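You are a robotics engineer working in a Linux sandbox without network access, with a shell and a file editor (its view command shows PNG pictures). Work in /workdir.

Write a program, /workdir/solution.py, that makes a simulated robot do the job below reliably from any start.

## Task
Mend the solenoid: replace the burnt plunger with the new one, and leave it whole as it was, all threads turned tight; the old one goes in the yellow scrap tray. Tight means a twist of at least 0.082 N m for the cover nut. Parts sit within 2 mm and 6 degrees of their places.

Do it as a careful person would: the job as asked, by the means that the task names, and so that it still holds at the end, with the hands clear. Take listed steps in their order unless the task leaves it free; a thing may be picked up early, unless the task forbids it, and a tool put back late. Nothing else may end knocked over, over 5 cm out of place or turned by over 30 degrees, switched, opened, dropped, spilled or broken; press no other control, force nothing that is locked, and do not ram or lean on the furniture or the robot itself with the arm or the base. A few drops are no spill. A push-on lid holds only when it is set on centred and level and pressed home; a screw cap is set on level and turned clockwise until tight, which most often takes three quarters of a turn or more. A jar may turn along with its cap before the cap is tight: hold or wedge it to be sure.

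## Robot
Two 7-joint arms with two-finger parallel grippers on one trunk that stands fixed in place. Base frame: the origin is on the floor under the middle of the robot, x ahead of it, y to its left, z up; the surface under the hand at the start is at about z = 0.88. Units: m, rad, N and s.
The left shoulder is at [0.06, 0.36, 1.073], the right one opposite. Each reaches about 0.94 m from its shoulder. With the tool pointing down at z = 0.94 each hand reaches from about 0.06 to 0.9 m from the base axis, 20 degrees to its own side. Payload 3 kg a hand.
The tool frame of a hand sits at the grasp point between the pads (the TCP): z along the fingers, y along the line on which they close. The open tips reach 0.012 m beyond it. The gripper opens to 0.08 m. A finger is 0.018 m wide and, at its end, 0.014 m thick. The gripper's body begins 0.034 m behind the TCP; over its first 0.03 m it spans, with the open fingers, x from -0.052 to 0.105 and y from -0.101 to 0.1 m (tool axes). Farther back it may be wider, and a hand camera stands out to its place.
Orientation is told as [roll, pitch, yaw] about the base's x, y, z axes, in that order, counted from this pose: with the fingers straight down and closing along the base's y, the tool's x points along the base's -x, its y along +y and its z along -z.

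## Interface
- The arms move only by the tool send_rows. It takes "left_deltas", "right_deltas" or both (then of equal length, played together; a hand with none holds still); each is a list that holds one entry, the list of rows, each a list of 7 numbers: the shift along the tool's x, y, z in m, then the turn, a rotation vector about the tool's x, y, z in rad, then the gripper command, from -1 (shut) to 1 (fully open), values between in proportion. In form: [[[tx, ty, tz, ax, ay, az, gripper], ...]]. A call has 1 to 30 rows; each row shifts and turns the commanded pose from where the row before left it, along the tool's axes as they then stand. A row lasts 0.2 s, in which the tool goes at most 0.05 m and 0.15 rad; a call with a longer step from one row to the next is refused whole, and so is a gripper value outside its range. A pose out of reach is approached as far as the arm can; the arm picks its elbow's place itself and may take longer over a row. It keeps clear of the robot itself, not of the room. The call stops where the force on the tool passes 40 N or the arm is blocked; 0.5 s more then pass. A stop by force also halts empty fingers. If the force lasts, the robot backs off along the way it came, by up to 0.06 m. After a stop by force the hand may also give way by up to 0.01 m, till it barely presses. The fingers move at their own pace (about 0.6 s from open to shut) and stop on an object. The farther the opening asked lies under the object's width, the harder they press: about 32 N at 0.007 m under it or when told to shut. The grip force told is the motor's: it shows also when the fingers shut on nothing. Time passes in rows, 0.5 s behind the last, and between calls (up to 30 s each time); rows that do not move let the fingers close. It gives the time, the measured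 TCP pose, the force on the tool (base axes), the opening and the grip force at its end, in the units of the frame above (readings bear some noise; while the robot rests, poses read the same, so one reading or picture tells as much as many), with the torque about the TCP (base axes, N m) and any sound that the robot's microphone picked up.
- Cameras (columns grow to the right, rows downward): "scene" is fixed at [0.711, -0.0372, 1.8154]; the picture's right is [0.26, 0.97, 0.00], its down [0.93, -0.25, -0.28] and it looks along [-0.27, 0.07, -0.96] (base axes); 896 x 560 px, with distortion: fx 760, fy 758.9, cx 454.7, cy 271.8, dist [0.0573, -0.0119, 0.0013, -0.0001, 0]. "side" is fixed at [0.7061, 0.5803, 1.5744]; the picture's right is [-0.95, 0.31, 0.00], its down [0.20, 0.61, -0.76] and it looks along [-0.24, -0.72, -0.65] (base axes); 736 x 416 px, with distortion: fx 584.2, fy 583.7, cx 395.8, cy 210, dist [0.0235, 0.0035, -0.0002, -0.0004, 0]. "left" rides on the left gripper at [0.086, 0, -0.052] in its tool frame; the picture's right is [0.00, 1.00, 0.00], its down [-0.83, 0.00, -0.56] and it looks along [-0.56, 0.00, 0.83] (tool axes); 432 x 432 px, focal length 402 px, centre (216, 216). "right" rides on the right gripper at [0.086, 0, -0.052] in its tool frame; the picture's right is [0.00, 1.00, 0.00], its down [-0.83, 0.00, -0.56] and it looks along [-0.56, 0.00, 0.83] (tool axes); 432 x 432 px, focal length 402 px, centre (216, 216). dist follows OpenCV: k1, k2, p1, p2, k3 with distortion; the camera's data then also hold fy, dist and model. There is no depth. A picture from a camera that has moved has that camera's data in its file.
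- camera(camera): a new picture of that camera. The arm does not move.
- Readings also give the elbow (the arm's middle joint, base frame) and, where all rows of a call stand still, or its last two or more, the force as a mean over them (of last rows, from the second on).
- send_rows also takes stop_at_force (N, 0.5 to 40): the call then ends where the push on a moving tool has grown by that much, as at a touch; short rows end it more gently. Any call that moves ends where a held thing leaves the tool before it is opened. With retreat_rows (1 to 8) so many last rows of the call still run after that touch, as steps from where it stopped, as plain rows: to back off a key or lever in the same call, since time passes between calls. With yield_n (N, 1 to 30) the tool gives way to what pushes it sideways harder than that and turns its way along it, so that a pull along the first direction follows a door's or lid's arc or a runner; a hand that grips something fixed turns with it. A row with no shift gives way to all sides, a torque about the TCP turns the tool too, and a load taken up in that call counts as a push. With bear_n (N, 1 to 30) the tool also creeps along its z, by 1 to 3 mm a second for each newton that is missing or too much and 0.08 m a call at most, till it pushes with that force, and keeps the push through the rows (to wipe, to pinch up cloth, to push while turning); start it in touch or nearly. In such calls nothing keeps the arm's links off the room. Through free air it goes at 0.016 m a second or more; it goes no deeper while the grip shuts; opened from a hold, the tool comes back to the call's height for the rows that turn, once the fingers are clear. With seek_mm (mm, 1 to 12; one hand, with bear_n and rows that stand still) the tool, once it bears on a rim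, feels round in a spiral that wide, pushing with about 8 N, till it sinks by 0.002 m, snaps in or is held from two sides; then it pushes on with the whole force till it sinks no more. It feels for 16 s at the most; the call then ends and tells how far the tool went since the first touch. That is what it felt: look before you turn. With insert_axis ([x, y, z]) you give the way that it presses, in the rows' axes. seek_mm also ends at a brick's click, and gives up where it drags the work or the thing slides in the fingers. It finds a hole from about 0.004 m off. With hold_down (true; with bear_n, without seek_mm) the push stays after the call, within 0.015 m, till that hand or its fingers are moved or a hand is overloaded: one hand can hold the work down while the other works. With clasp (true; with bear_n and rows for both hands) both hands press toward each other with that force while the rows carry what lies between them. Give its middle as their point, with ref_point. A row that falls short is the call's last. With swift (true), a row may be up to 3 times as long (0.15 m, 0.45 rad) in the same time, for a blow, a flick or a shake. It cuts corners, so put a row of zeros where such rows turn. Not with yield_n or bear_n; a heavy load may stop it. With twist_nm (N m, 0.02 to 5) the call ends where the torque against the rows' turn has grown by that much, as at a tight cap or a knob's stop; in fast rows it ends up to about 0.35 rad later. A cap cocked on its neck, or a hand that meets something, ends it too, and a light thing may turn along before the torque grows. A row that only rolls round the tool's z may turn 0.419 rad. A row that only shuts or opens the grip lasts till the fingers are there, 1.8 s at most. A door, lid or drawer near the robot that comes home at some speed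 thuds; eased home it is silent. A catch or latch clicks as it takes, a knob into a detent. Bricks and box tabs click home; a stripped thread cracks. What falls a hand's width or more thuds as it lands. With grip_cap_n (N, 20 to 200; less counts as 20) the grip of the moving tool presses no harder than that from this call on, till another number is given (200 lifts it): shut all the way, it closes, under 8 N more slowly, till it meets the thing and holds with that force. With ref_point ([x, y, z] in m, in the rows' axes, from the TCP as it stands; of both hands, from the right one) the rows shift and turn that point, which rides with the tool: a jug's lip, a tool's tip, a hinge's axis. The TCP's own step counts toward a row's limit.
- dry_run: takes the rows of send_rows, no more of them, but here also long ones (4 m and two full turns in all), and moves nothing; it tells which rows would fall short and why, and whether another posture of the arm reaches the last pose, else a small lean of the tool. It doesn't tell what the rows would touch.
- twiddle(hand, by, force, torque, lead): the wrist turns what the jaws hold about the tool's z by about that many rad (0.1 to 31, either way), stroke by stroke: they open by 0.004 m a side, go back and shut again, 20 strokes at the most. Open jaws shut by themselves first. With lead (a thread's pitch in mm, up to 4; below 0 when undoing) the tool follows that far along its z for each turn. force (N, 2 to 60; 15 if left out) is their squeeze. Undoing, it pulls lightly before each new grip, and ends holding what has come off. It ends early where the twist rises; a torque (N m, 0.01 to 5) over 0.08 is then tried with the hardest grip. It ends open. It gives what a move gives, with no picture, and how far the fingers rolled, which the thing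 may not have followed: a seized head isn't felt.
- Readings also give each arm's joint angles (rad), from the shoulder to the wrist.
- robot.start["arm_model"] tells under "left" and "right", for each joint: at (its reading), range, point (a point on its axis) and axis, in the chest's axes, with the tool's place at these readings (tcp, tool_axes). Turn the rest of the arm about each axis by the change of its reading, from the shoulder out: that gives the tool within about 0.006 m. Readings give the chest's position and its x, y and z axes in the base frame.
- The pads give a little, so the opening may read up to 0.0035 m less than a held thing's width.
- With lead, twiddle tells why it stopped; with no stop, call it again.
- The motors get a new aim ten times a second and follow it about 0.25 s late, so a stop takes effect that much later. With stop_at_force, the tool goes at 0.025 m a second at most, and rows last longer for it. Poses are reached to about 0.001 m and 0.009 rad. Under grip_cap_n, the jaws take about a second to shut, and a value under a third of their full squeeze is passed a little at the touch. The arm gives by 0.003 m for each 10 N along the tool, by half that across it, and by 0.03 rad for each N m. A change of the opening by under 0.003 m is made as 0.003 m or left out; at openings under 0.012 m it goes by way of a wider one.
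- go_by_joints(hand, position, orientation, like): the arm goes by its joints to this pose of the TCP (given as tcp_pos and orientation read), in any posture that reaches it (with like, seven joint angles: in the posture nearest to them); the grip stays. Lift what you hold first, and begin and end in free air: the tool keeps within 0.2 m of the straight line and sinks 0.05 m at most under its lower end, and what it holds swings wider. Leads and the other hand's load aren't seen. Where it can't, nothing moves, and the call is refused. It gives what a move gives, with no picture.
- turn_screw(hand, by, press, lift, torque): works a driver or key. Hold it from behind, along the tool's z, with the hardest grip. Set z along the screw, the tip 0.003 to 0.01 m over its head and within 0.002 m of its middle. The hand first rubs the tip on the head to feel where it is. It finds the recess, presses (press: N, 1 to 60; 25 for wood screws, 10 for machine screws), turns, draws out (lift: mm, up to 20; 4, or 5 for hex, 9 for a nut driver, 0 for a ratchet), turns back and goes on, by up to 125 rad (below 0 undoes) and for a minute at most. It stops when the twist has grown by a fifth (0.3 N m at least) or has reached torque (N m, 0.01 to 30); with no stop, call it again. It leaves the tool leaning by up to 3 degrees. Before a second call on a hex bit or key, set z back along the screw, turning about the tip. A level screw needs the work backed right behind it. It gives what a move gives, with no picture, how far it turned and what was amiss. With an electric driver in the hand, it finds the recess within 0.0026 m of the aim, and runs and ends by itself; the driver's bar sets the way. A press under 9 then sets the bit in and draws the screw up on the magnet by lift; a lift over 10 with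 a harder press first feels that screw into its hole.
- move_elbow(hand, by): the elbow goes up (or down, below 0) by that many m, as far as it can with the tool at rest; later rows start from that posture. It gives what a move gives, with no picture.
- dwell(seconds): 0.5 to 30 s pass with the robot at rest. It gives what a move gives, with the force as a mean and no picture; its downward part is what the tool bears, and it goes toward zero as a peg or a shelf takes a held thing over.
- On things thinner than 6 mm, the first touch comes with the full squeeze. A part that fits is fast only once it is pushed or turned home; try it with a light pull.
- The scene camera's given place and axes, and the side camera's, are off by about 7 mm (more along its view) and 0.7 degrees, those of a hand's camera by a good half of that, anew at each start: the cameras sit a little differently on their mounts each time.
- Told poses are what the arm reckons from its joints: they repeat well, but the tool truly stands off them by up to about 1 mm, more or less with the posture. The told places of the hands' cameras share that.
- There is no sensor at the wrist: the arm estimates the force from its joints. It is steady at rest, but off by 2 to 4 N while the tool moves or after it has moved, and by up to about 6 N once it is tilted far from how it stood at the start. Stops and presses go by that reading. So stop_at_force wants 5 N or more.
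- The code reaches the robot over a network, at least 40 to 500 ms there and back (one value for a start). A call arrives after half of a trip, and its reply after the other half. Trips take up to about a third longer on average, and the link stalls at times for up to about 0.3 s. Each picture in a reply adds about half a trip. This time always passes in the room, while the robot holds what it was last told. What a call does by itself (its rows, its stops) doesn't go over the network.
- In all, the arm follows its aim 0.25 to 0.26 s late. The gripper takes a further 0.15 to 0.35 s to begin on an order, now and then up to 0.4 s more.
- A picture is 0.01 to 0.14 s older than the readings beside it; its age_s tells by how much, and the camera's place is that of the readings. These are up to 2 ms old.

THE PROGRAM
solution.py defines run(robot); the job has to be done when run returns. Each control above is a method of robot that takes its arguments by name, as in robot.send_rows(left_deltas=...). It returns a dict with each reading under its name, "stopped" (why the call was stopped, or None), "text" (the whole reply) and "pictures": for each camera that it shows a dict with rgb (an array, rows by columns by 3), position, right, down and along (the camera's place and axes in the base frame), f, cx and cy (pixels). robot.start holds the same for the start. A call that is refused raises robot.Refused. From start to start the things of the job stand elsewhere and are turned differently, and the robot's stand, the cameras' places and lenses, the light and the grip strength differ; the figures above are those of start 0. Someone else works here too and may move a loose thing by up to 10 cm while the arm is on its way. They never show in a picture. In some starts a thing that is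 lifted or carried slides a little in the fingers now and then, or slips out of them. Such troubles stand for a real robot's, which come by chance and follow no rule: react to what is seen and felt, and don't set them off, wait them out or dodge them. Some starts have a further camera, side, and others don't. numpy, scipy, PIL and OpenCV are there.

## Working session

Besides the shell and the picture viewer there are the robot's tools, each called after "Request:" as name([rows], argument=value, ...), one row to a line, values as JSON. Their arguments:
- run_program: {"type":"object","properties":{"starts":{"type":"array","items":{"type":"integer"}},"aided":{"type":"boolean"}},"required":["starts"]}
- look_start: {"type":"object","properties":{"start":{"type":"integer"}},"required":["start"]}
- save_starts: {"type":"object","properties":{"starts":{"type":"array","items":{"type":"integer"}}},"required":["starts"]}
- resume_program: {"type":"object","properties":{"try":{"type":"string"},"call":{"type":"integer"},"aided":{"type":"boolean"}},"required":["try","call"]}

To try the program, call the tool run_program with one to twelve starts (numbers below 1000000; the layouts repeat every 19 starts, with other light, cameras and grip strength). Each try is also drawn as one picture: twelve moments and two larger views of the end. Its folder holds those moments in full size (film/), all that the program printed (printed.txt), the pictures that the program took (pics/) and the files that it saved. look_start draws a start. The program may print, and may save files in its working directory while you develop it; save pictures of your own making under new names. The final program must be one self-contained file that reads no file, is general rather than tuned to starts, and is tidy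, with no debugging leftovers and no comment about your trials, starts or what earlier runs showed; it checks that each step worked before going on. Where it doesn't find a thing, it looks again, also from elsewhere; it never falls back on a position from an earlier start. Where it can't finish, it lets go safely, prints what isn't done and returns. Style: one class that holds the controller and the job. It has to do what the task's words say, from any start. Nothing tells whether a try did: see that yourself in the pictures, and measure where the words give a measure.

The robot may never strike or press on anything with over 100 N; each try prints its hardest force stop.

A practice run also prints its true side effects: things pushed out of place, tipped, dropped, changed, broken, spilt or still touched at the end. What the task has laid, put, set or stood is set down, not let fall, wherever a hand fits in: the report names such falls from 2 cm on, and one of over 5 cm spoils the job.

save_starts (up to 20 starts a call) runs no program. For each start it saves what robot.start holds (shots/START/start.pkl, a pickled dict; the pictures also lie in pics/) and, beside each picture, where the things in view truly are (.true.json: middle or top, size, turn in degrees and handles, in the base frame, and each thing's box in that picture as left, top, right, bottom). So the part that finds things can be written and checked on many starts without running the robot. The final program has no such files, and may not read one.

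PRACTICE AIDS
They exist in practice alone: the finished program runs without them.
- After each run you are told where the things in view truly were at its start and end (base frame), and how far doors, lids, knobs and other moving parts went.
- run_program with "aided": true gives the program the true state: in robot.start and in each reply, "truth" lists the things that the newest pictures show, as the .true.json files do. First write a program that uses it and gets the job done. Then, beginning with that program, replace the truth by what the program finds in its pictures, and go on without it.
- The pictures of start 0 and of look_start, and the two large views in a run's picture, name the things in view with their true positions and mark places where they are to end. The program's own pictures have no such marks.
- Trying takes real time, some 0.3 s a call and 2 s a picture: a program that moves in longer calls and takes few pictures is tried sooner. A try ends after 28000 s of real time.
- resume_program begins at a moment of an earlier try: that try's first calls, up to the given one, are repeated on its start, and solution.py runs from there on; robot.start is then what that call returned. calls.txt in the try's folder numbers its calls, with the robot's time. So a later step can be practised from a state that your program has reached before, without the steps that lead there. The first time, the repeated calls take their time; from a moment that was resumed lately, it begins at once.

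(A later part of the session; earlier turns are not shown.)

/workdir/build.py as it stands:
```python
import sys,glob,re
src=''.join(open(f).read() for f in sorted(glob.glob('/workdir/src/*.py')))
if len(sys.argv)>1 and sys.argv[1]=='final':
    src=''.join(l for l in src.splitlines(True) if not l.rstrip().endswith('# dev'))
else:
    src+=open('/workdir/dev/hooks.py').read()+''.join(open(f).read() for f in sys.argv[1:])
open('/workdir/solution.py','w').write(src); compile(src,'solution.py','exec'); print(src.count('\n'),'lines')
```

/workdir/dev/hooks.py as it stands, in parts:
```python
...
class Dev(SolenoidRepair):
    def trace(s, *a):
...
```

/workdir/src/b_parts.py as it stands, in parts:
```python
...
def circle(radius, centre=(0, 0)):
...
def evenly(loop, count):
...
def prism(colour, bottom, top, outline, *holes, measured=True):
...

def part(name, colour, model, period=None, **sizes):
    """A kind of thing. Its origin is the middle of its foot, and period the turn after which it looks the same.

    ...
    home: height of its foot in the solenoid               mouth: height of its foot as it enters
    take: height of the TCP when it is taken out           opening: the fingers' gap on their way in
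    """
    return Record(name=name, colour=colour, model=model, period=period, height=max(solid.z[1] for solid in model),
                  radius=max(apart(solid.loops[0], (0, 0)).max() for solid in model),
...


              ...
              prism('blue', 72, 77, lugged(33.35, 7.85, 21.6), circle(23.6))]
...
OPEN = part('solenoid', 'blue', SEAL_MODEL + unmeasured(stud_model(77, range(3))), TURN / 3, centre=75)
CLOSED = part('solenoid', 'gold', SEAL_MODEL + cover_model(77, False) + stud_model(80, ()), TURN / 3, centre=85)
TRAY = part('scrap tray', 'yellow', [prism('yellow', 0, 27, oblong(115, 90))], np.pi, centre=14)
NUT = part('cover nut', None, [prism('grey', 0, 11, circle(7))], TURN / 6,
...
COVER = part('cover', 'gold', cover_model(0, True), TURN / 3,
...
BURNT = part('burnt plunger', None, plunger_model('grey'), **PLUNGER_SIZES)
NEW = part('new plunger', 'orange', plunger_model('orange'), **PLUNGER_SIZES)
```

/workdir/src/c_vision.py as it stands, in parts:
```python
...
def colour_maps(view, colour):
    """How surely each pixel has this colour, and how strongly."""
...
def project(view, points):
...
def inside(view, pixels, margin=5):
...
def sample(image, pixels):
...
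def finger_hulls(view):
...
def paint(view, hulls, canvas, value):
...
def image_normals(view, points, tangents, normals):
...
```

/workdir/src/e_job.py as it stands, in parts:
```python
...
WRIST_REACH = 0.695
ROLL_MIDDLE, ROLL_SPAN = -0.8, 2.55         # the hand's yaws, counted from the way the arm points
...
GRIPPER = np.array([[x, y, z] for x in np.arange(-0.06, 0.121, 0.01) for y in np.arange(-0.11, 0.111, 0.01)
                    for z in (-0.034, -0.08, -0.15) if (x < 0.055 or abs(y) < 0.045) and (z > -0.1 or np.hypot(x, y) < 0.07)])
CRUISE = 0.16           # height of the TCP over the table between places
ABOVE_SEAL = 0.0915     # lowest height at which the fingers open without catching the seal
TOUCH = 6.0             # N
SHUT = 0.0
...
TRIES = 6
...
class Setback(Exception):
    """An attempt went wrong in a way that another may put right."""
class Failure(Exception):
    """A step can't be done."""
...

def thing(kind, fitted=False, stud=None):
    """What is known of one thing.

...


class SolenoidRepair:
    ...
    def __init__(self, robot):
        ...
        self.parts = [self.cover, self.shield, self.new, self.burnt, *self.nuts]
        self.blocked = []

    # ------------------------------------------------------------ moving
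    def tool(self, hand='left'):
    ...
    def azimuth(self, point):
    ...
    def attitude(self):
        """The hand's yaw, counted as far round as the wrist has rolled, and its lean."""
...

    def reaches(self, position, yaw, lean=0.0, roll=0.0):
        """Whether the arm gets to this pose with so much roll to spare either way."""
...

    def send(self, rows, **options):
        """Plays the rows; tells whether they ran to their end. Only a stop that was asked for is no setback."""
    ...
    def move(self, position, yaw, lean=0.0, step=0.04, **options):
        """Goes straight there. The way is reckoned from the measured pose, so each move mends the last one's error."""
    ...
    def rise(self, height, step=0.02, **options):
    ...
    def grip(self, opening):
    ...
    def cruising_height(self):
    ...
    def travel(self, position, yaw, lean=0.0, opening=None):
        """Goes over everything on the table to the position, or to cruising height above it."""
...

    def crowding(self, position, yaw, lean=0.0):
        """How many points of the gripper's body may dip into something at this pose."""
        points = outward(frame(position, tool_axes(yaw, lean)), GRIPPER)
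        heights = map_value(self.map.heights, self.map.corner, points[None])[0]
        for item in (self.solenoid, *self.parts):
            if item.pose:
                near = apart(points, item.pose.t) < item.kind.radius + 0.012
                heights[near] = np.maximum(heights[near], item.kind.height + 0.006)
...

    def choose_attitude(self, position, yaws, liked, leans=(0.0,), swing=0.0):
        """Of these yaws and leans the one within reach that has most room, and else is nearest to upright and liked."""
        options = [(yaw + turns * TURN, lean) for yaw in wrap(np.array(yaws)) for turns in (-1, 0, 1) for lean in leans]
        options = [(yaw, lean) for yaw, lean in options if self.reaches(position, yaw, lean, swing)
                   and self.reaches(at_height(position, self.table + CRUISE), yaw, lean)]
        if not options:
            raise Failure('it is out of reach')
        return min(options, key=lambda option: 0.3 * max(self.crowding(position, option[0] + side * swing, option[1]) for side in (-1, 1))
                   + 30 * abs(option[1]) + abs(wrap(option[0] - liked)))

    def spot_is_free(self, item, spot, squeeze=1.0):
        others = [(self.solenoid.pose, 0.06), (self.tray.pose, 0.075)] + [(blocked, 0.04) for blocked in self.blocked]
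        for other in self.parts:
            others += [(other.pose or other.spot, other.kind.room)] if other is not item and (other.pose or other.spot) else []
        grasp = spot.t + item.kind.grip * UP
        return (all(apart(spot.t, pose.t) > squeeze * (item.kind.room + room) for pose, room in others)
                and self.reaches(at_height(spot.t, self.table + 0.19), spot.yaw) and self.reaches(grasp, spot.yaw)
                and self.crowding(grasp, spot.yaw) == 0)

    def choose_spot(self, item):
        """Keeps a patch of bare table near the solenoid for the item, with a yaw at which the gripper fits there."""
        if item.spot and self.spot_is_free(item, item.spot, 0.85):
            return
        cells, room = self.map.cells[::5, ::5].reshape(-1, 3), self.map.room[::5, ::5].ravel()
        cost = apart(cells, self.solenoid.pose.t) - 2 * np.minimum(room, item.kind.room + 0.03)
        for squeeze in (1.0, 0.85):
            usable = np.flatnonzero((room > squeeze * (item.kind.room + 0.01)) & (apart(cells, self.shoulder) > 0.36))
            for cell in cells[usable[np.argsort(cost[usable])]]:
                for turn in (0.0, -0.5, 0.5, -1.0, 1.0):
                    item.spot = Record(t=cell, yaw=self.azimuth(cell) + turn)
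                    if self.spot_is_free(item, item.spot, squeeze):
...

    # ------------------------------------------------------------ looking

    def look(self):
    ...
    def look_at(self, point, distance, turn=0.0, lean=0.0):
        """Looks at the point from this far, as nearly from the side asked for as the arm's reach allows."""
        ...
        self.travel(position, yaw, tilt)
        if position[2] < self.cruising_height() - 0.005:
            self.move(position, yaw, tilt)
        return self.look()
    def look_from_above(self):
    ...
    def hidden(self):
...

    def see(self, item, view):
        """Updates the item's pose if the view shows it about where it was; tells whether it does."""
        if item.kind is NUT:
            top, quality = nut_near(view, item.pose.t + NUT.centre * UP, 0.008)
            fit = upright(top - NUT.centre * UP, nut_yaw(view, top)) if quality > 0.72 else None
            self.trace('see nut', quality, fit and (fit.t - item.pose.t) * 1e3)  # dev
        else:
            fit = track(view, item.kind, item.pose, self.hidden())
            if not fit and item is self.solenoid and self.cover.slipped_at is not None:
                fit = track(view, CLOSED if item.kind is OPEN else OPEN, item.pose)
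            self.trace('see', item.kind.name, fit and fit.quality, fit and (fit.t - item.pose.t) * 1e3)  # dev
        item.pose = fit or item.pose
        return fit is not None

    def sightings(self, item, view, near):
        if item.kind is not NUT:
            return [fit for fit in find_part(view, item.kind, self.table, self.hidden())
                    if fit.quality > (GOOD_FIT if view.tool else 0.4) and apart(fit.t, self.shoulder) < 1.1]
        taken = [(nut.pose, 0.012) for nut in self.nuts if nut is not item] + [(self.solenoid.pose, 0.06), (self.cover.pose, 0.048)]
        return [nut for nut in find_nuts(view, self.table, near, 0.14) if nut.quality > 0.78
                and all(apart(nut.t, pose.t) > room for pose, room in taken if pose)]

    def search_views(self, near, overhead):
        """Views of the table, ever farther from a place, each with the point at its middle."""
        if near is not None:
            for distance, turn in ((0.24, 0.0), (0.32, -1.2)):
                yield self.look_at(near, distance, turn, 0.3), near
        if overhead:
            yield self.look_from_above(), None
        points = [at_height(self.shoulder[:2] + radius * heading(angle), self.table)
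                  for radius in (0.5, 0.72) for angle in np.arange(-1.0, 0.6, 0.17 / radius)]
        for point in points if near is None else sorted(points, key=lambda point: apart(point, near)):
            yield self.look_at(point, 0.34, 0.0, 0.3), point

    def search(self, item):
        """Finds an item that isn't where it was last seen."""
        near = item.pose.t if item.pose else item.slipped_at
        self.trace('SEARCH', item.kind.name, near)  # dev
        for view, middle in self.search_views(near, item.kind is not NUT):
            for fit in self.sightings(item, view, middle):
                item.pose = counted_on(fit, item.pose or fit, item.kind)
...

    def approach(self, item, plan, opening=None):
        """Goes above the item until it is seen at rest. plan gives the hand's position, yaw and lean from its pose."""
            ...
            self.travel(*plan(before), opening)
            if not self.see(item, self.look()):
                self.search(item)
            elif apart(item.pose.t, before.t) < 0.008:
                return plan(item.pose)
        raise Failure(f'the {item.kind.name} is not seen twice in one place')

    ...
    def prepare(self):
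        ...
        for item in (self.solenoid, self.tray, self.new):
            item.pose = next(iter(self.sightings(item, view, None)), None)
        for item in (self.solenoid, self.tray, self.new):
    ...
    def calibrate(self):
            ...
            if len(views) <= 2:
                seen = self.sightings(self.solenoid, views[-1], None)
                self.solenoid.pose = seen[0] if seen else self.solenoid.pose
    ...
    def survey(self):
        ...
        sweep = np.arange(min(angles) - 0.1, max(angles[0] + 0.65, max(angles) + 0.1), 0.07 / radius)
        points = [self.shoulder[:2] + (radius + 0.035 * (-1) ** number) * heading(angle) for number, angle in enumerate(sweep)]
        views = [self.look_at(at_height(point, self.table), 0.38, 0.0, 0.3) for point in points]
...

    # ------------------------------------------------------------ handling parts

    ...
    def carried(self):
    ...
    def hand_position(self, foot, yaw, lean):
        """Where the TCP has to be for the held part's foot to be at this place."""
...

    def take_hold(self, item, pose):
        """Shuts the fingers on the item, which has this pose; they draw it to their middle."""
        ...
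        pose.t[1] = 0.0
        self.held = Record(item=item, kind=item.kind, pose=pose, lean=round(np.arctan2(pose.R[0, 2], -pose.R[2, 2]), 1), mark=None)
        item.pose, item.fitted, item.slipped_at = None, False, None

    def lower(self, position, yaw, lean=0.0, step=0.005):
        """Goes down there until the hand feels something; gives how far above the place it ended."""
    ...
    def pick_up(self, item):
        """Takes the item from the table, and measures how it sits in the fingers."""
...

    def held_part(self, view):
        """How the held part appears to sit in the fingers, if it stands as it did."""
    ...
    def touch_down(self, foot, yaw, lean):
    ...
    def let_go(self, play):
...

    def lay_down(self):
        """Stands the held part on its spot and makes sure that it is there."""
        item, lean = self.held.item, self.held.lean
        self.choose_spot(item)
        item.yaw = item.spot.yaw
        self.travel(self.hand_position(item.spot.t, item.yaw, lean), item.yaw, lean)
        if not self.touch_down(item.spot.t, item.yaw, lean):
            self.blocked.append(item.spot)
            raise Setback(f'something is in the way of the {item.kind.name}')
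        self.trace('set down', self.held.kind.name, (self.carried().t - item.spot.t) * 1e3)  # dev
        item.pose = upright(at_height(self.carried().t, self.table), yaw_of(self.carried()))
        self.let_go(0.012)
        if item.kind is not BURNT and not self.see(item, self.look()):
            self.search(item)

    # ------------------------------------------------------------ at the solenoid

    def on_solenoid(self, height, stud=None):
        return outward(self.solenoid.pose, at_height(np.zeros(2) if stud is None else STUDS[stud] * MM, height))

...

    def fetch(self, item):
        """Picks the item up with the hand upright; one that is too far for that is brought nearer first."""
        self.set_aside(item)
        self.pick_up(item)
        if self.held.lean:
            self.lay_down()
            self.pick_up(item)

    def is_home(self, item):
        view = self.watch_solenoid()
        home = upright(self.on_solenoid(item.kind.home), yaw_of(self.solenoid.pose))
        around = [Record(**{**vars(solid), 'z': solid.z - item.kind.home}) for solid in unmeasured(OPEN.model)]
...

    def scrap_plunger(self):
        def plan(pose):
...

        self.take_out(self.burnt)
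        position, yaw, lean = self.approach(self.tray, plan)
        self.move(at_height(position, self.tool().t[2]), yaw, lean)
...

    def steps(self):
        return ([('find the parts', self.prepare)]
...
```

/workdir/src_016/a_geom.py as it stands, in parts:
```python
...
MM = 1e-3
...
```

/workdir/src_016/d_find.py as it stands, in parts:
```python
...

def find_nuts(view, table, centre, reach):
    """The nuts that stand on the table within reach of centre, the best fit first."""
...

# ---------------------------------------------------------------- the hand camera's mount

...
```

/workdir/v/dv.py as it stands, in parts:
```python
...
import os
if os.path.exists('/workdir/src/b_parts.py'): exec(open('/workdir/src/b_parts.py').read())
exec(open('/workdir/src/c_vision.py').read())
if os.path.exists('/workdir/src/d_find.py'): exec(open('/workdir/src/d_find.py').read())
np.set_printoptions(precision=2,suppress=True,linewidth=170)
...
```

View /workdir/my/m.png

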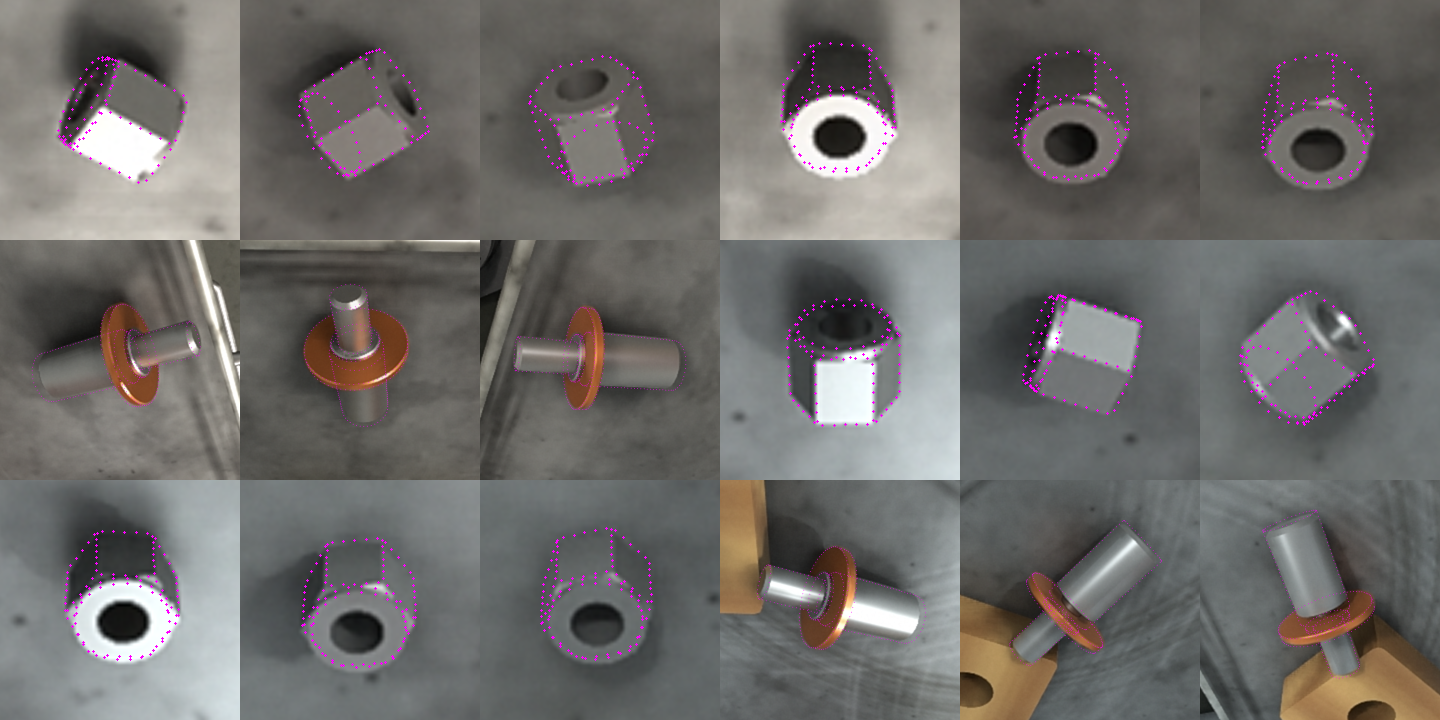

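```bash
cd /workdir; python - <<'E'
def sub(path, old, new, count=1):
    s=open(path).read(); assert old in s, old; open(path,'w').write(s.replace(old,new,count))
def between(path,a,b,new):
    s=open(path).read(); i=s.index(a); j=s.index(b,i); open(path,'w').write(s[:i]+new+s[j:])
B='src/b_parts.py'
sub(B,"def part(name, colour, model, period=None, **sizes):","def part(name, colour, model, period=None, tilt=None, **sizes):")
sub(B,"""    take: height of the TCP when it is taken out           opening: the fingers' gap on their way in
""","""    take: height of the TCP when it is taken out           opening: the fingers' gap on their way in
    One that can topple then lies at tilt, with its middle at the height lying, and is gripped at handle along its axis.
""")
sub(B,"period=period, height=","period=period, tilt=tilt, height=")
sub(B,"PLUNGER_SIZES = dict(centre=40, grip=64, width=11, room=35, home=20, mouth=41, take=84, opening=15.5)",
 "PLUNGER_SIZES = dict(centre=40, grip=64, width=11, room=35, home=20, mouth=41, take=84, opening=15.5,\n                     tilt=1.32, lying=17.3, handle=55)")
sub(B,"""[prism('grey', 0, 11, circle(7))], TURN / 6,
           centre=10, grip=15.5, width=11.5, room=28, home=86, mouth=94, opening=19)""",
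"""[prism('grey', 0, 11, evenly(6.8 * heading(np.arange(7) * TURN / 6), 30), circle(3.25))], TURN / 6,
           centre=10, grip=15.5, width=11.5, room=28, home=86, mouth=94, opening=19, tilt=np.pi / 2, lying=6, handle=5.5)""")
D='src/d_find.py'
between(D,"def find_nuts(","# ---------------------------------------------------------------- the hand camera's mount",'''# ---------------------------------------------------------------- grey things that have fallen or been moved

GOOD_EDGES = 0.2


def changed_places(before, after, cells, known):
    """The middles of the patches of table that differ between two like views, apart from the hulls of known things."""
    shades, shown = [], True
    for view in (before, after):
        pixels = project(view, cells)
        shades.append(sample(cv2.GaussianBlur(np.log(view.image[..., 2] + 20), (0, 0), 1), pixels))
        unhidden = cv2.erode(paint(view, known + finger_hulls(view), np.ones_like(view.grey), 0), np.ones((9, 9)))
        shown = shown & inside(view, pixels, 8) & (sample(unhidden, pixels) > 0.5)
    change = shades[1] - shades[0]
    change = cv2.GaussianBlur(np.abs(change - np.median(change[shown])) * shown, (0, 0), 1.5)
    count, labels = cv2.connectedComponents(cv2.dilate(np.uint8(change > 0.13), np.ones((3, 3))))
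    return [np.average(cells[labels == label], 0, change[labels == label] ** 2) for label in range(1, count)]


def wires(kind):
    """Points on the model's edges, their tangents, the normals of the two faces that meet there, and which are sharp."""
    rows = []
    for solid in kind.model:
        for hole, loop in enumerate(solid.loops):
            along = at_height(np.roll(loop, -1, 0) - loop, 0.0)
            along /= np.linalg.norm(along, axis=1, keepdims=True)
            side, up = np.cross(along, UP), np.tile(UP, (len(loop), 1))
            for z, end in zip(solid.z, (-up, up)):
                rows.append(np.c_[at_height((loop + np.roll(loop, -1, 0)) / 2, z), along, end, end / 2 if hole else side])
            for z in [] if hole else np.arange(solid.z[0] + 0.6 * MM, solid.z[1], 1.4 * MM):
                rows.append(np.c_[at_height(loop, z), up, side, np.roll(side, 1, 0)])
    points, tangents, first, second = np.split(np.vstack(rows), 4, axis=1)
    return points, tangents, first, second, (first * second).sum(1) < 0.7


def edge_scores(view, edges, pose, shifts, blur):
    """How well the picture's edges run along the model's, for each shift of the pose."""
    points, tangents, first, second, sharp = edges
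    front = [((inward(pose, view.camera.t) - points) * normals).sum(1) > 0 for normals in (first, second)]
    shown = np.where(sharp, front[0] | front[1], front[0] != front[1])
    points, tangents = outward(pose, points[shown]), tangents[shown] @ pose.R.T
    pixels, across = image_normals(view, points, tangents, np.cross(tangents, points - view.camera.t))
    middle = points.mean(0)
    if blur not in view.maps:
        shade = cv2.GaussianBlur(np.log(view.image[..., 2] + 15), (0, 0), blur * view.f / np.linalg.norm(middle - view.camera.t))
        view.maps[blur] = np.float32(np.gradient(shade))
    spots = pixels + (project(view, middle + shifts) - project(view, middle))[:, None]
    down, right = (sample(slope, spots) for slope in view.maps[blur])
    steep, along = np.abs(right * across[:, 0] + down * across[:, 1]), np.abs(right * across[:, 1] - down * across[:, 0])
    return ((steep - along) / (steep + along + 0.01)).mean(1)


def resting_pose(kind, place, yaw, lying):
    """The part with its middle over a place on the table; if it is lying, its top points the way of yaw."""
    if not lying:
        return upright(place, yaw)
    axes = rotation((yaw + np.pi / 2) * UP) @ rotation([kind.tilt, 0, 0])
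    return frame(place + kind.lying * UP - axes[:, 2] * kind.height / 2, axes)


def is_lying(pose):
    return tilt_of(pose) > 1.0


def fit_resting(views, kind, place, lying):
    """The pose near a place on the table in which the part fits the edges in all the views best."""
    edges, yaw, span, swing = wires(kind), 0.0, 0.028, np.pi if lying else (kind.period or 0.0) / 2
    for step, turn in ((1.3 * MM, 0.2), (0.6 * MM, 0.07), (0.25 * MM, 0.035)):
        shifts = at_height(np.dstack(np.meshgrid(*[np.arange(-span, span + step / 2, step)] * 2)).reshape(-1, 2), 0.0)
        yaws = yaw + np.arange(-swing, swing + 1e-6, turn)
        scores = np.mean([[edge_scores(view, edges, resting_pose(kind, place, trial, lying), shifts, step / 2)
                           for trial in yaws] for view in views], 0)
        turned, shifted = np.unravel_index(scores.argmax(), scores.shape)
        place, yaw, span, swing = place + shifts[shifted], yaws[turned], 2 * step, swing and 1.4 * turn
    pose = resting_pose(kind, place, yaw, lying)
    pose.quality = scores.max()
    return pose


''')
J='src/e_job.py'
sub(J,"TOUCH = 6.0 ","RIGHTING = 0.7          # the hand's lean as it takes a lying part that is to be stood up\nTOUCH = 6.0 ")
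sub(J,"        self.blocked = []\n","        self.blocked, self.surveyed = [], []\n")
between(J,"    def reaches(self","    def send(self",'''    def wrist(self, position, yaw, lean):
        along = tool_axes(yaw, lean)[:, 2]
        arm = position - 0.21 * along - self.shoulder
        across = arm - (arm @ along) * along
        return self.shoulder + arm - 0.088 * across / np.linalg.norm(across)

    def reaches(self, position, yaw, lean=0.0, roll=0.0):
        """Whether the arm gets to this pose with so much roll to spare either way."""
        return (np.linalg.norm(self.wrist(position, yaw, lean) - self.shoulder) < WRIST_REACH
                and abs(yaw - self.azimuth(position) - ROLL_MIDDLE) + roll < ROLL_SPAN)

''')
between(J,"    def crowding(self","    # ------------------------------------------------------------ looking",'''    def crowding(self, position, yaw, lean=0.0):
        """How many points of the gripper's body and the wrist may dip into something at this pose."""
        points = np.r_[outward(frame(position, tool_axes(yaw, lean)), GRIPPER), self.wrist(position, yaw, lean) + WRIST]
        heights = map_value(self.map.heights, self.map.corner, points[None])[0]
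        for item in (self.solenoid, *self.parts):
            if item.pose and not is_lying(item.pose):
                near = apart(points, item.pose.t) < item.kind.radius + 0.012
                heights[near] = np.maximum(heights[near], item.kind.height + 0.006)
        return (points[:, 2] < self.table + heights).sum()

    def attitudes(self, position, yaws, leans, swing=0.0):
        """Those of the yaws and leans that are within reach there and on the way down."""
        options = [(yaw + turns * TURN, lean) for yaw in wrap(np.array(yaws)) for turns in (-1, 0, 1) for lean in leans]
        return [(yaw, lean) for yaw, lean in options if self.reaches(position, yaw, lean, swing)
                and self.reaches(at_height(position, self.table + CRUISE), yaw, lean)]

    def choose_attitude(self, position, yaws, liked, leans=(0.0,), swing=0.0):
        """The attitude that has most room, and else is nearest to upright and to the liked yaw."""
        def cost(option):
            yaw, lean = option
            crowding = max(self.crowding(position, yaw + side * swing, lean) for side in (-1, 1))
            return 0.3 * crowding + 30 * abs(lean) + abs(wrap(yaw - liked))

        options = self.attitudes(position, yaws, leans, swing)
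        if not options:
            raise Failure('it is out of reach')
        return min(options, key=cost)

    def spot_is_free(self, item, spot, squeeze):
        """Whether the item has room there, and the hand in each pose in which it will set it down and take it up."""
        others = [(self.solenoid.pose, 0.06), (self.tray.pose, 0.075)] + [(blocked, 0.04) for blocked in self.blocked]
        others += [(other.pose or other.spot, other.kind.room) for other in self.parts if other is not item]
        if self.held and self.held.flat:
            pose = resting_pose(item.kind, spot.t, spot.yaw, True)
            hands = [(side_grasp(item.kind, pose, spot.yaw, lean), lean) for lean in (0.0, RIGHTING)]
        else:
            hands = [(spot.t + item.kind.grip * UP, lean) for lean in {0.0, self.held.lean if self.held else 0.0}]
        return (all(apart(spot.t, pose.t) > squeeze * (item.kind.room + room) for pose, room in others if pose)
                and all(self.reaches(grasp, spot.yaw, lean) and self.reaches(at_height(grasp, self.table + 0.19), spot.yaw, lean)
                        and not self.crowding(grasp, spot.yaw, lean) for grasp, lean in hands))

    def choose_spot(self, item):
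        """Keeps a patch of bare table near the solenoid for the item, with a yaw at which the gripper fits there."""
        if item.spot and self.spot_is_free(item, item.spot, 0.85):
            return
        cells, room = self.map.cells[::5, ::5].reshape(-1, 3), self.map.room[::5, ::5].ravel()
        cost = apart(cells, self.solenoid.pose.t) - 2 * np.minimum(room, item.kind.room + 0.03)
        for squeeze in (1.0, 0.85, 0.7):
            usable = np.flatnonzero((room > squeeze * (item.kind.room + 0.01)) & (apart(cells, self.shoulder) > 0.36))
            for cell in cells[usable[np.argsort(cost[usable])]]:
                for turn in (0.0, -0.5, 0.5, -1.0, 1.0, -1.5, 1.5):
                    item.spot = Record(t=cell, yaw=self.azimuth(cell) + turn)
                    if self.spot_is_free(item, item.spot, squeeze):
                        return
        item.spot = None
        raise Failure(f'there is no room on the table for the {item.kind.name}')

''')
sub(J,"CRUISE = 0.16 ","WRIST = at_height(np.r_[circle(0.07), circle(0.035)], -0.06)\nCRUISE = 0.16 ")
sub(J,"def thing(kind,",'''def side_grasp(kind, pose, yaw, lean):
    """Where the TCP goes to take a lying part by the lowest corner of the pads."""
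    return outward(pose, kind.handle * UP) - tool_axes(yaw, lean) @ np.array([-7 * lean, 0, 6.5]) * MM


def thing(kind,''')
sub(J,"        if position[2] < self.cruising_height() - 0.005:\n","        if position[2] < self.cruising_height() - 0.005 and not (self.map and self.crowding(position, yaw, tilt)):\n")
between(J,"    def see(self","    def approach(self",'''    def see(self, item, view):
        """Updates the item's pose if the view shows it standing about where it was; tells whether it does."""
        if item.kind is NUT:
            top, quality = nut_near(view, item.pose.t + NUT.centre * UP, 0.008)
            fit = upright(top - NUT.centre * UP, nut_yaw(view, top)) if quality > 0.76 else None
            self.trace('see nut', quality, fit and (fit.t - item.pose.t) * 1e3)  # dev
        elif item.kind is BURNT:
            fit = fit_resting([view], BURNT, item.pose.t, False)
            self.trace('see burnt', fit.quality, (fit.t - item.pose.t) * 1e3)  # dev
            fit = fit if fit.quality > GOOD_EDGES else None
        else:
            fit = track(view, item.kind, item.pose, self.hidden())
            if not fit and item is self.solenoid and self.cover.slipped_at is not None:
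                fit = track(view, CLOSED if item.kind is OPEN else OPEN, item.pose)
            self.trace('see', item.kind.name, fit and fit.quality, fit and (fit.t - item.pose.t) * 1e3)  # dev
        item.pose = fit or item.pose
        return fit is not None

    def sightings(self, item, view):
        return [fit for fit in find_part(view, item.kind, self.table, self.hidden())
                if fit.quality > (GOOD_FIT if view.tool else 0.4) and apart(fit.t, self.shoulder) < 1.1]

    def look_over(self, point):
        return self.look_at(point, 0.38, 0.0, 0.3)

    def changes(self, item, near):
        """The places where the table differs from the survey and no known thing is, the nearest first."""
        known = [hull(other.kind, other.pose) for other in self.parts if other.pose and other is not item]
        known.append(outward(self.solenoid.pose, np.r_[at_height(circle(0.05), 0.0), at_height(circle(0.045), 0.095)]))
        tried = []
        for point, before in sorted(self.surveyed, key=lambda entry: apart(entry[0], near)):
            self.grip(0.08)
            places = changed_places(before, self.look_over(point), self.map.cells, known)
            self.trace('changes', np.array(places))  # dev
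            for place in sorted(places, key=lambda place: apart(place, near)):
                if all(apart(place, other) > 0.02 for other in tried):
                    tried.append(place)
                    yield place

    def examine(self, item, place):
        """Looks at a place from three sides; gives the item's pose if it stands or lies there."""
        views = [self.look_at(place, 0.2, turn) for turn in (1.1, -0.1, -1.3)]
        fit = max((fit_resting(views, item.kind, place, lying) for lying in (False, True)), key=lambda fit: fit.quality)
        self.trace('examine', place, fit.t, tilt_of(fit), fit.quality)  # dev
        others = [other.pose for other in self.parts if other.pose and other is not item]
        return [fit] if fit.quality > GOOD_EDGES and all(apart(fit.t, pose.t) > 0.01 for pose in others) else []

    def finds(self, item, near):
        """Looks for the item ever farther afield: by its colour, and among what has changed on the table."""
        if item.kind.colour and near is not None:
            for distance, turn in ((0.24, 0.0), (0.32, -1.2)):
                yield from self.sightings(item, self.look_at(near, distance, turn, 0.3))
        if item.kind.tilt and self.map:
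            for place in self.changes(item, near):
                yield from self.examine(item, place)
            yield from self.examine(item, at_height(near, self.table))
        if item.kind.colour:
            yield from self.sightings(item, self.look_from_above())
            for radius in (0.5, 0.72):
                for angle in np.arange(-1.0, 0.6, 0.17 / radius):
                    yield from self.sightings(item, self.look_over(at_height(self.shoulder[:2] + radius * heading(angle), self.table)))

    def search(self, item):
        """Finds an item that isn't where it was last seen."""
        self.trace('SEARCH', item.kind.name)  # dev
        fit = next(self.finds(item, item.pose.t if item.pose else item.slipped_at), None)
        if not fit:
            raise Failure(f'the {item.kind.name} is nowhere to be seen')
        item.pose = counted_on(fit, item.pose, item.kind) if item is self.solenoid and item.pose else fit

''')
s=open(J).read(); s=s.replace("self.sightings(item, view, None)","self.sightings(item, view)").replace("self.sightings(self.solenoid, views[-1], None)","self.sightings(self.solenoid, views[-1])"); open(J,'w').write(s)
sub(J,"""            if not self.see(item, self.look()):
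                self.search(item)
            elif apart""","""            if not self.see(item, self.look()):
                self.search(item)
                if is_lying(item.pose):
                    raise Setback(f'the {item.kind.name} has fallen over')
            elif apart""")
between(J,"        points = [self.shoulder[:2] + (radius + 0.035","    # ------------------------------------------------------------ handling parts",'''        points = [at_height(self.shoulder[:2] + (radius + 0.035 * (-1) ** number) * heading(angle), self.table)
                  for number, angle in enumerate(sweep)]
        self.surveyed = [(point, self.look_over(point)) for point in points]
        self.map = map_table([view for _, view in self.surveyed], self.table, np.mean(points, 0))

''')
sub(J,"""        self.held = Record(item=item, kind=item.kind, pose=pose, lean=round(np.arctan2(pose.R[0, 2], -pose.R[2, 2]), 1), mark=None)
""","""        lean = np.arctan2(pose.R[0, 2], -pose.R[2, 2])      # at which it would stand upright
        self.held = Record(item=item, kind=item.kind, pose=pose, mark=None, flat=abs(lean) > 1.1,
                           lean=round(max(lean, -0.35 - 6 * item.kind.grip + 0.1), 2) if abs(lean) > 0.1 else 0.0)
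""")
sub(J,"""lean=round(max(lean, -0.35 - 6 * item.kind.grip + 0.1), 2) if abs(lean) > 0.1 else 0.0)""","""lean=max(lean, -0.35 if item.kind is NUT else -RIGHTING) if abs(lean) > 0.1 else 0.0)""")
sub(J,"    def held_part(self",'''    def pick_up_lying(self, item):
        """Takes a part that lies on its side: with the hand leaning over its top end, if there is room for that."""
        kind, pose = item.kind, item.pose
        ends = [pose, compose(pose, frame(kind.height * UP, np.diag([1.0, -1.0, -1.0])))] if kind is NUT else [pose]
        options = [(end, yaw, lean) for end in ends
                   for yaw, lean in self.attitudes(end.t, [bearing(end.R[:, 2])], [RIGHTING])
                   if not self.crowding(side_grasp(kind, end, yaw, lean), yaw, lean)]
        if options:
            pose, yaw, lean = options[0]
        else:
            yaws = bearing(pose.R[:, 2]) + np.array([0.0, np.pi])
            yaw, lean = self.choose_attitude(side_grasp(kind, pose, yaws[0], 0.0), yaws, yaws[0], (0.0, -0.15, 0.15, -0.3))
        grasp = side_grasp(kind, pose, yaw, lean)
        self.trace('pick lying', yaw - self.azimuth(grasp), lean, self.crowding(grasp, yaw, lean))  # dev
        self.travel(grasp, yaw, lean, kind.width + 0.015)
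        item.pose, item.slipped_at = None, at_height(grasp, self.table)
        if self.lower(grasp + 0.015 * UP, yaw, lean) > 0.003 or self.lower(grasp, yaw, lean, 0.003) > 0.004:
            raise Setback(f'the fingers met something above the {kind.name}')
        self.take_hold(item, pose)
        self.held.lean = lean if self.held.flat else self.held.lean
        self.rise(0.025, 0.008)

    def held_part(self''')
between(J,"    def lay_down(self","    # ------------------------------------------------------------ at the solenoid",'''    def lay_down(self):
        """Stands the held part on its spot and makes sure that it is there. One that is held flat is laid to be righted."""
        item, lean, flat = self.held.item, self.held.lean, self.held.flat
        self.choose_spot(item)
        foot, yaw = resting_pose(item.kind, item.spot.t, item.spot.yaw, flat).t, item.spot.yaw
        if flat and self.held.pose.R[0, 2] > 0:
            yaw = min(yaw + np.array([-np.pi, np.pi]), key=lambda turned: abs(turned - self.azimuth(foot) - ROLL_MIDDLE))
        self.travel(self.hand_position(foot, yaw, lean), yaw, lean)
        if not self.touch_down(foot, yaw, lean):
            self.blocked.append(item.spot)
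            raise Setback(f'something is in the way of the {item.kind.name}')
        pose = self.carried()
        self.trace('set down', self.held.kind.name, (pose.t - foot) * 1e3, flat, lean)  # dev
        item.pose, item.yaw = pose if flat else upright(at_height(pose.t, self.table), yaw_of(pose)), yaw
        self.let_go(0.012)
        if not flat and not self.see(item, self.look()):
            self.search(item)

''')
between(J,"    def fetch(self","    def is_home(self",'''    def fetch(self, item):
        """Picks the item up with the hand upright; one that lies on its side or too far off is first set down anew."""
        self.set_aside(item)
        for _ in range(TRIES):
            self.pick_up_lying(item) if is_lying(item.pose) else self.pick_up(item)
            if not (self.held.lean or self.held.flat):
                return
            self.lay_down()
        raise Failure(f'the {item.kind.name} cannot be stood up within reach')

''')
between(J,"        self.take_out(self.burnt)\n","    def steps(self",'''        self.take_out(self.burnt) if self.burnt.fitted else self.fetch(self.burnt)
        for _ in range(TRIES):
            position, yaw, lean = self.approach(self.tray, plan)
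            self.move(at_height(position, self.tool().t[2]), yaw, lean)
            if self.touch_down(position + tool_axes(yaw, lean) @ self.held.pose.t, yaw, lean) and self.is_over_tray(self.look()):
                break
        else:
            raise Setback('the plunger does not get down into the tray')
        foot = self.carried().t
        self.let_go(0.012)
        if self.yellow_share(self.look(), foot + at_height(circle(0.008), 0.005)) > 0.7:
            self.burnt.slipped_at = at_height(foot, self.table)
            raise Setback('the plunger is not where it was put')

''')
sub(J,"    def scrap_plunger(self",'''    def is_over_tray(self, view):
        """Whether the tray's yellow shows on both sides of the held part's foot and before it."""
        around = 0.018 * heading(self.attitude()[0] + np.pi + np.linspace(-1.4, 1.4, 15))
        share = sample(colour_maps(view, 'yellow')[0], project(view, self.carried().t + at_height(around, 0.0))[None]).mean()
        self.trace('over tray', share)  # dev
        return share > 0.7

    def scrap_plunger(self''')
between(J,"        foot = self.carried().t\n        self.let_go(0.012)\n        if self.yellow","    def steps(self",'''        self.let_go(0.012)
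        self.look()  # dev

''')
E
python build.py; sed -i 's/^\(HEX\|NUT\).*//; s/; exec(open(.\/workdir\/v\/fall.py.).read())//' v/w3.py; cat > v/w3.py <<'E'
exec(open('/workdir/v/dv.py').read()); import time
rng=np.random.default_rng(0)
for r in ('017_start0','017_start13'):
    L=load(r)
    for tag,kind,name in (('lying nut',NUT,'cover nut'),('flipped nut',NUT,'cover nut'),('lying plunger',NEW,'new plunger')):
        E=[e for e in L if e['tag']==tag and e['cam']=='left'][:6]; t=min(tr(E[1],name),key=lambda t:t['centre'][2]); c=at_height(t['centre'],.88)
        for sel,off in (((1,2,3),0),((0,),0),((1,2,3),.06)):
            vs=[V(E[i]) for i in sel]; p=c+at_height(rng.uniform(-.02,.02,2)+[off,off*.3],0)
            F=[fit_resting(vs,kind,p,l) for l in (0,1)]; f=max(F,key=lambda f:f.quality)
            print(r[4:],tag,sel,off,[round(float(f.quality),2) for f in F],'err',(outward(f,kind.height/2*UP)-t['centre'])*1e3,'dir',round(np.degrees(bearing(f.R[:,2]))),t['yaw'])
L=load('016_start13')
for i in (56,57,58,59,61,62,63):
    t=tr(L[i],'burnt plunger' if i==56 else 'new plunger')[0]; c=at_height(t['centre'],t['foot_top_z'][0]); f=fit_resting([V(L[i])],BURNT,c,False); g=fit_resting([V(L[i])],BURNT,c+[0,.06,0],False); print(i,round(f.quality,2),(f.t-c)*1e3,round(g.quality,2))
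E
python v/w3.py
```

```text
1478 lines
start0 lying nut (1, 2, 3) 0 [0.2, 0.48] err [-0.22 -0.36  0.  ] dir -63 27.0
start0 lying nut (0,) 0 [0.21, 0.37] err [-0.66 -0.24  0.  ] dir -62 27.0
start0 lying nut (1, 2, 3) 0.06 [0.07, 0.1] err [90.38 41.91  0.  ] dir -10 27.0
start0 flipped nut (1, 2, 3) 0 [0.47, 0.27] err [-0.23 -1.02  0.5 ] dir 0 -2.0
start0 flipped nut (0,) 0 [0.5, 0.34] err [-0.41 -0.35  0.5 ] dir 0 -2.0
start0 flipped nut (1, 2, 3) 0.06 [0.06, 0.09] err [54.93 20.66  1.  ] dir -82 -2.0
start0 lying plunger (1, 2, 3) 0 [0.04, 0.35] err [ 0.1  -0.96  0.3 ] dir 141 -134.0
start0 lying plunger (0,) 0 [0.15, 0.4] err [ 0.29 -0.92  0.3 ] dir 141 -134.0
start0 lying plunger (1, 2, 3) 0.06 [0.04, 0.1] err [93.23 40.66  0.3 ] dir 153 -134.0
start13 lying nut (1, 2, 3) 0 [0.23, 0.49] err [-0.81  0.31  0.  ] dir -118 -31.0
start13 lying nut (0,) 0 [0.28, 0.49] err [-0.32  0.42  0.  ] dir 61 -31.0
start13 lying nut (1, 2, 3) 0.06 [0.1, 0.11] err [40.77  3.54  0.  ] dir -93 -31.0
start13 flipped nut (1, 2, 3) 0 [0.49, 0.24] err [-0.13 -0.05  0.5 ] dir 0 -3.0
start13 flipped nut (0,) 0 [0.48, 0.36] err [ 0.14 -0.07  0.5 ] dir 0 -3.0
start13 flipped nut (1, 2, 3) 0.06 [0.09, 0.1] err [44.32 11.82  1.  ] dir -146 -3.0
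start13 lying plunger (1, 2, 3) 0 [0.05, 0.31] err [-0.66  0.51  0.3 ] dir -84 179.0
start13 lying plunger (0,) 0 [0.13, 0.34] err [-17.95  17.26   0.3 ] dir 7 179.0
start13 lying plunger (1, 2, 3) 0.06 [0.06, 0.08] err [52.36 32.86  0.3 ] dir -149 179.0
56 0.48 [-0.5   0.45  0.  ] 0.1
57 0.41 [-1.6  2.   0. ] 0.04
58 0.39 [-0.5   1.75  0.  ] 0.23
59 0.38 [-0.6  1.1  0. ] 0.1
61 0.33 [-1.9 -0.6  0. ] 0.11
62 0.44 [-0.6 -0.   0. ] 0.08
63 0.41 [-1.2  -0.25  0.  ] 0.12
```

```bash
cd /workdir; cat > v/ed.py <<'E'
def sub(path, old, new, count=1):
    s=open(path).read(); assert old in s, old; open(path,'w').write(s.replace(old,new,count))
def between(path,a,b,new):
    s=open(path).read(); i=s.index(a); j=s.index(b,i); open(path,'w').write(s[:i]+new+s[j:])
A,B,C,D,J=['/workdir/src/'+n+'.py' for n in ('a_geom','b_parts','c_vision','d_find','e_job')]
E
python - <<'E'
exec(open('v/ed.py').read())
sub(J,"def take_hold(self, item, pose):","def take_hold(self, item, pose, flat=False):")
between(J,"        lean = np.arctan2(pose.R[0, 2]","        item.pose, item.fitted, item.slipped_at = None","""        # The lean at which it will be set down: as it was taken if it stays flat, else as near to upright as there is room for.
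        lean = self.attitude()[1] if flat else max(np.arctan2(pose.R[0, 2], -pose.R[2, 2]), -0.35 if item.kind is NUT else -RIGHTING)
        self.held = Record(item=item, kind=item.kind, pose=pose, flat=flat, lean=lean if abs(lean) > 0.1 else 0.0, mark=None)
""")
sub(J,"""        self.take_hold(item, pose)
        self.held.lean = lean if self.held.flat else self.held.lean
""","""        self.take_hold(item, pose, flat=not options)
""")
sub(J,"""            self.pick_up_lying(item) if is_lying(item.pose) else self.pick_up(item)
""","""            (self.pick_up_lying if is_lying(item.pose) else self.pick_up)(item)
""")
sub(J,"""        self.take_out(self.burnt) if self.burnt.fitted else self.fetch(self.burnt)
""","""        if self.burnt.fitted:
            self.take_out(self.burnt)
        else:
            self.set_aside(self.burnt)
            if (np.abs(inward(self.tray.pose, outward(self.burnt.pose, 0.025 * UP))[:2]) < (0.045, 0.035)).all():
                return
            self.fetch(self.burnt)
""")
E
python build.py
```

```text
1483 lines
```

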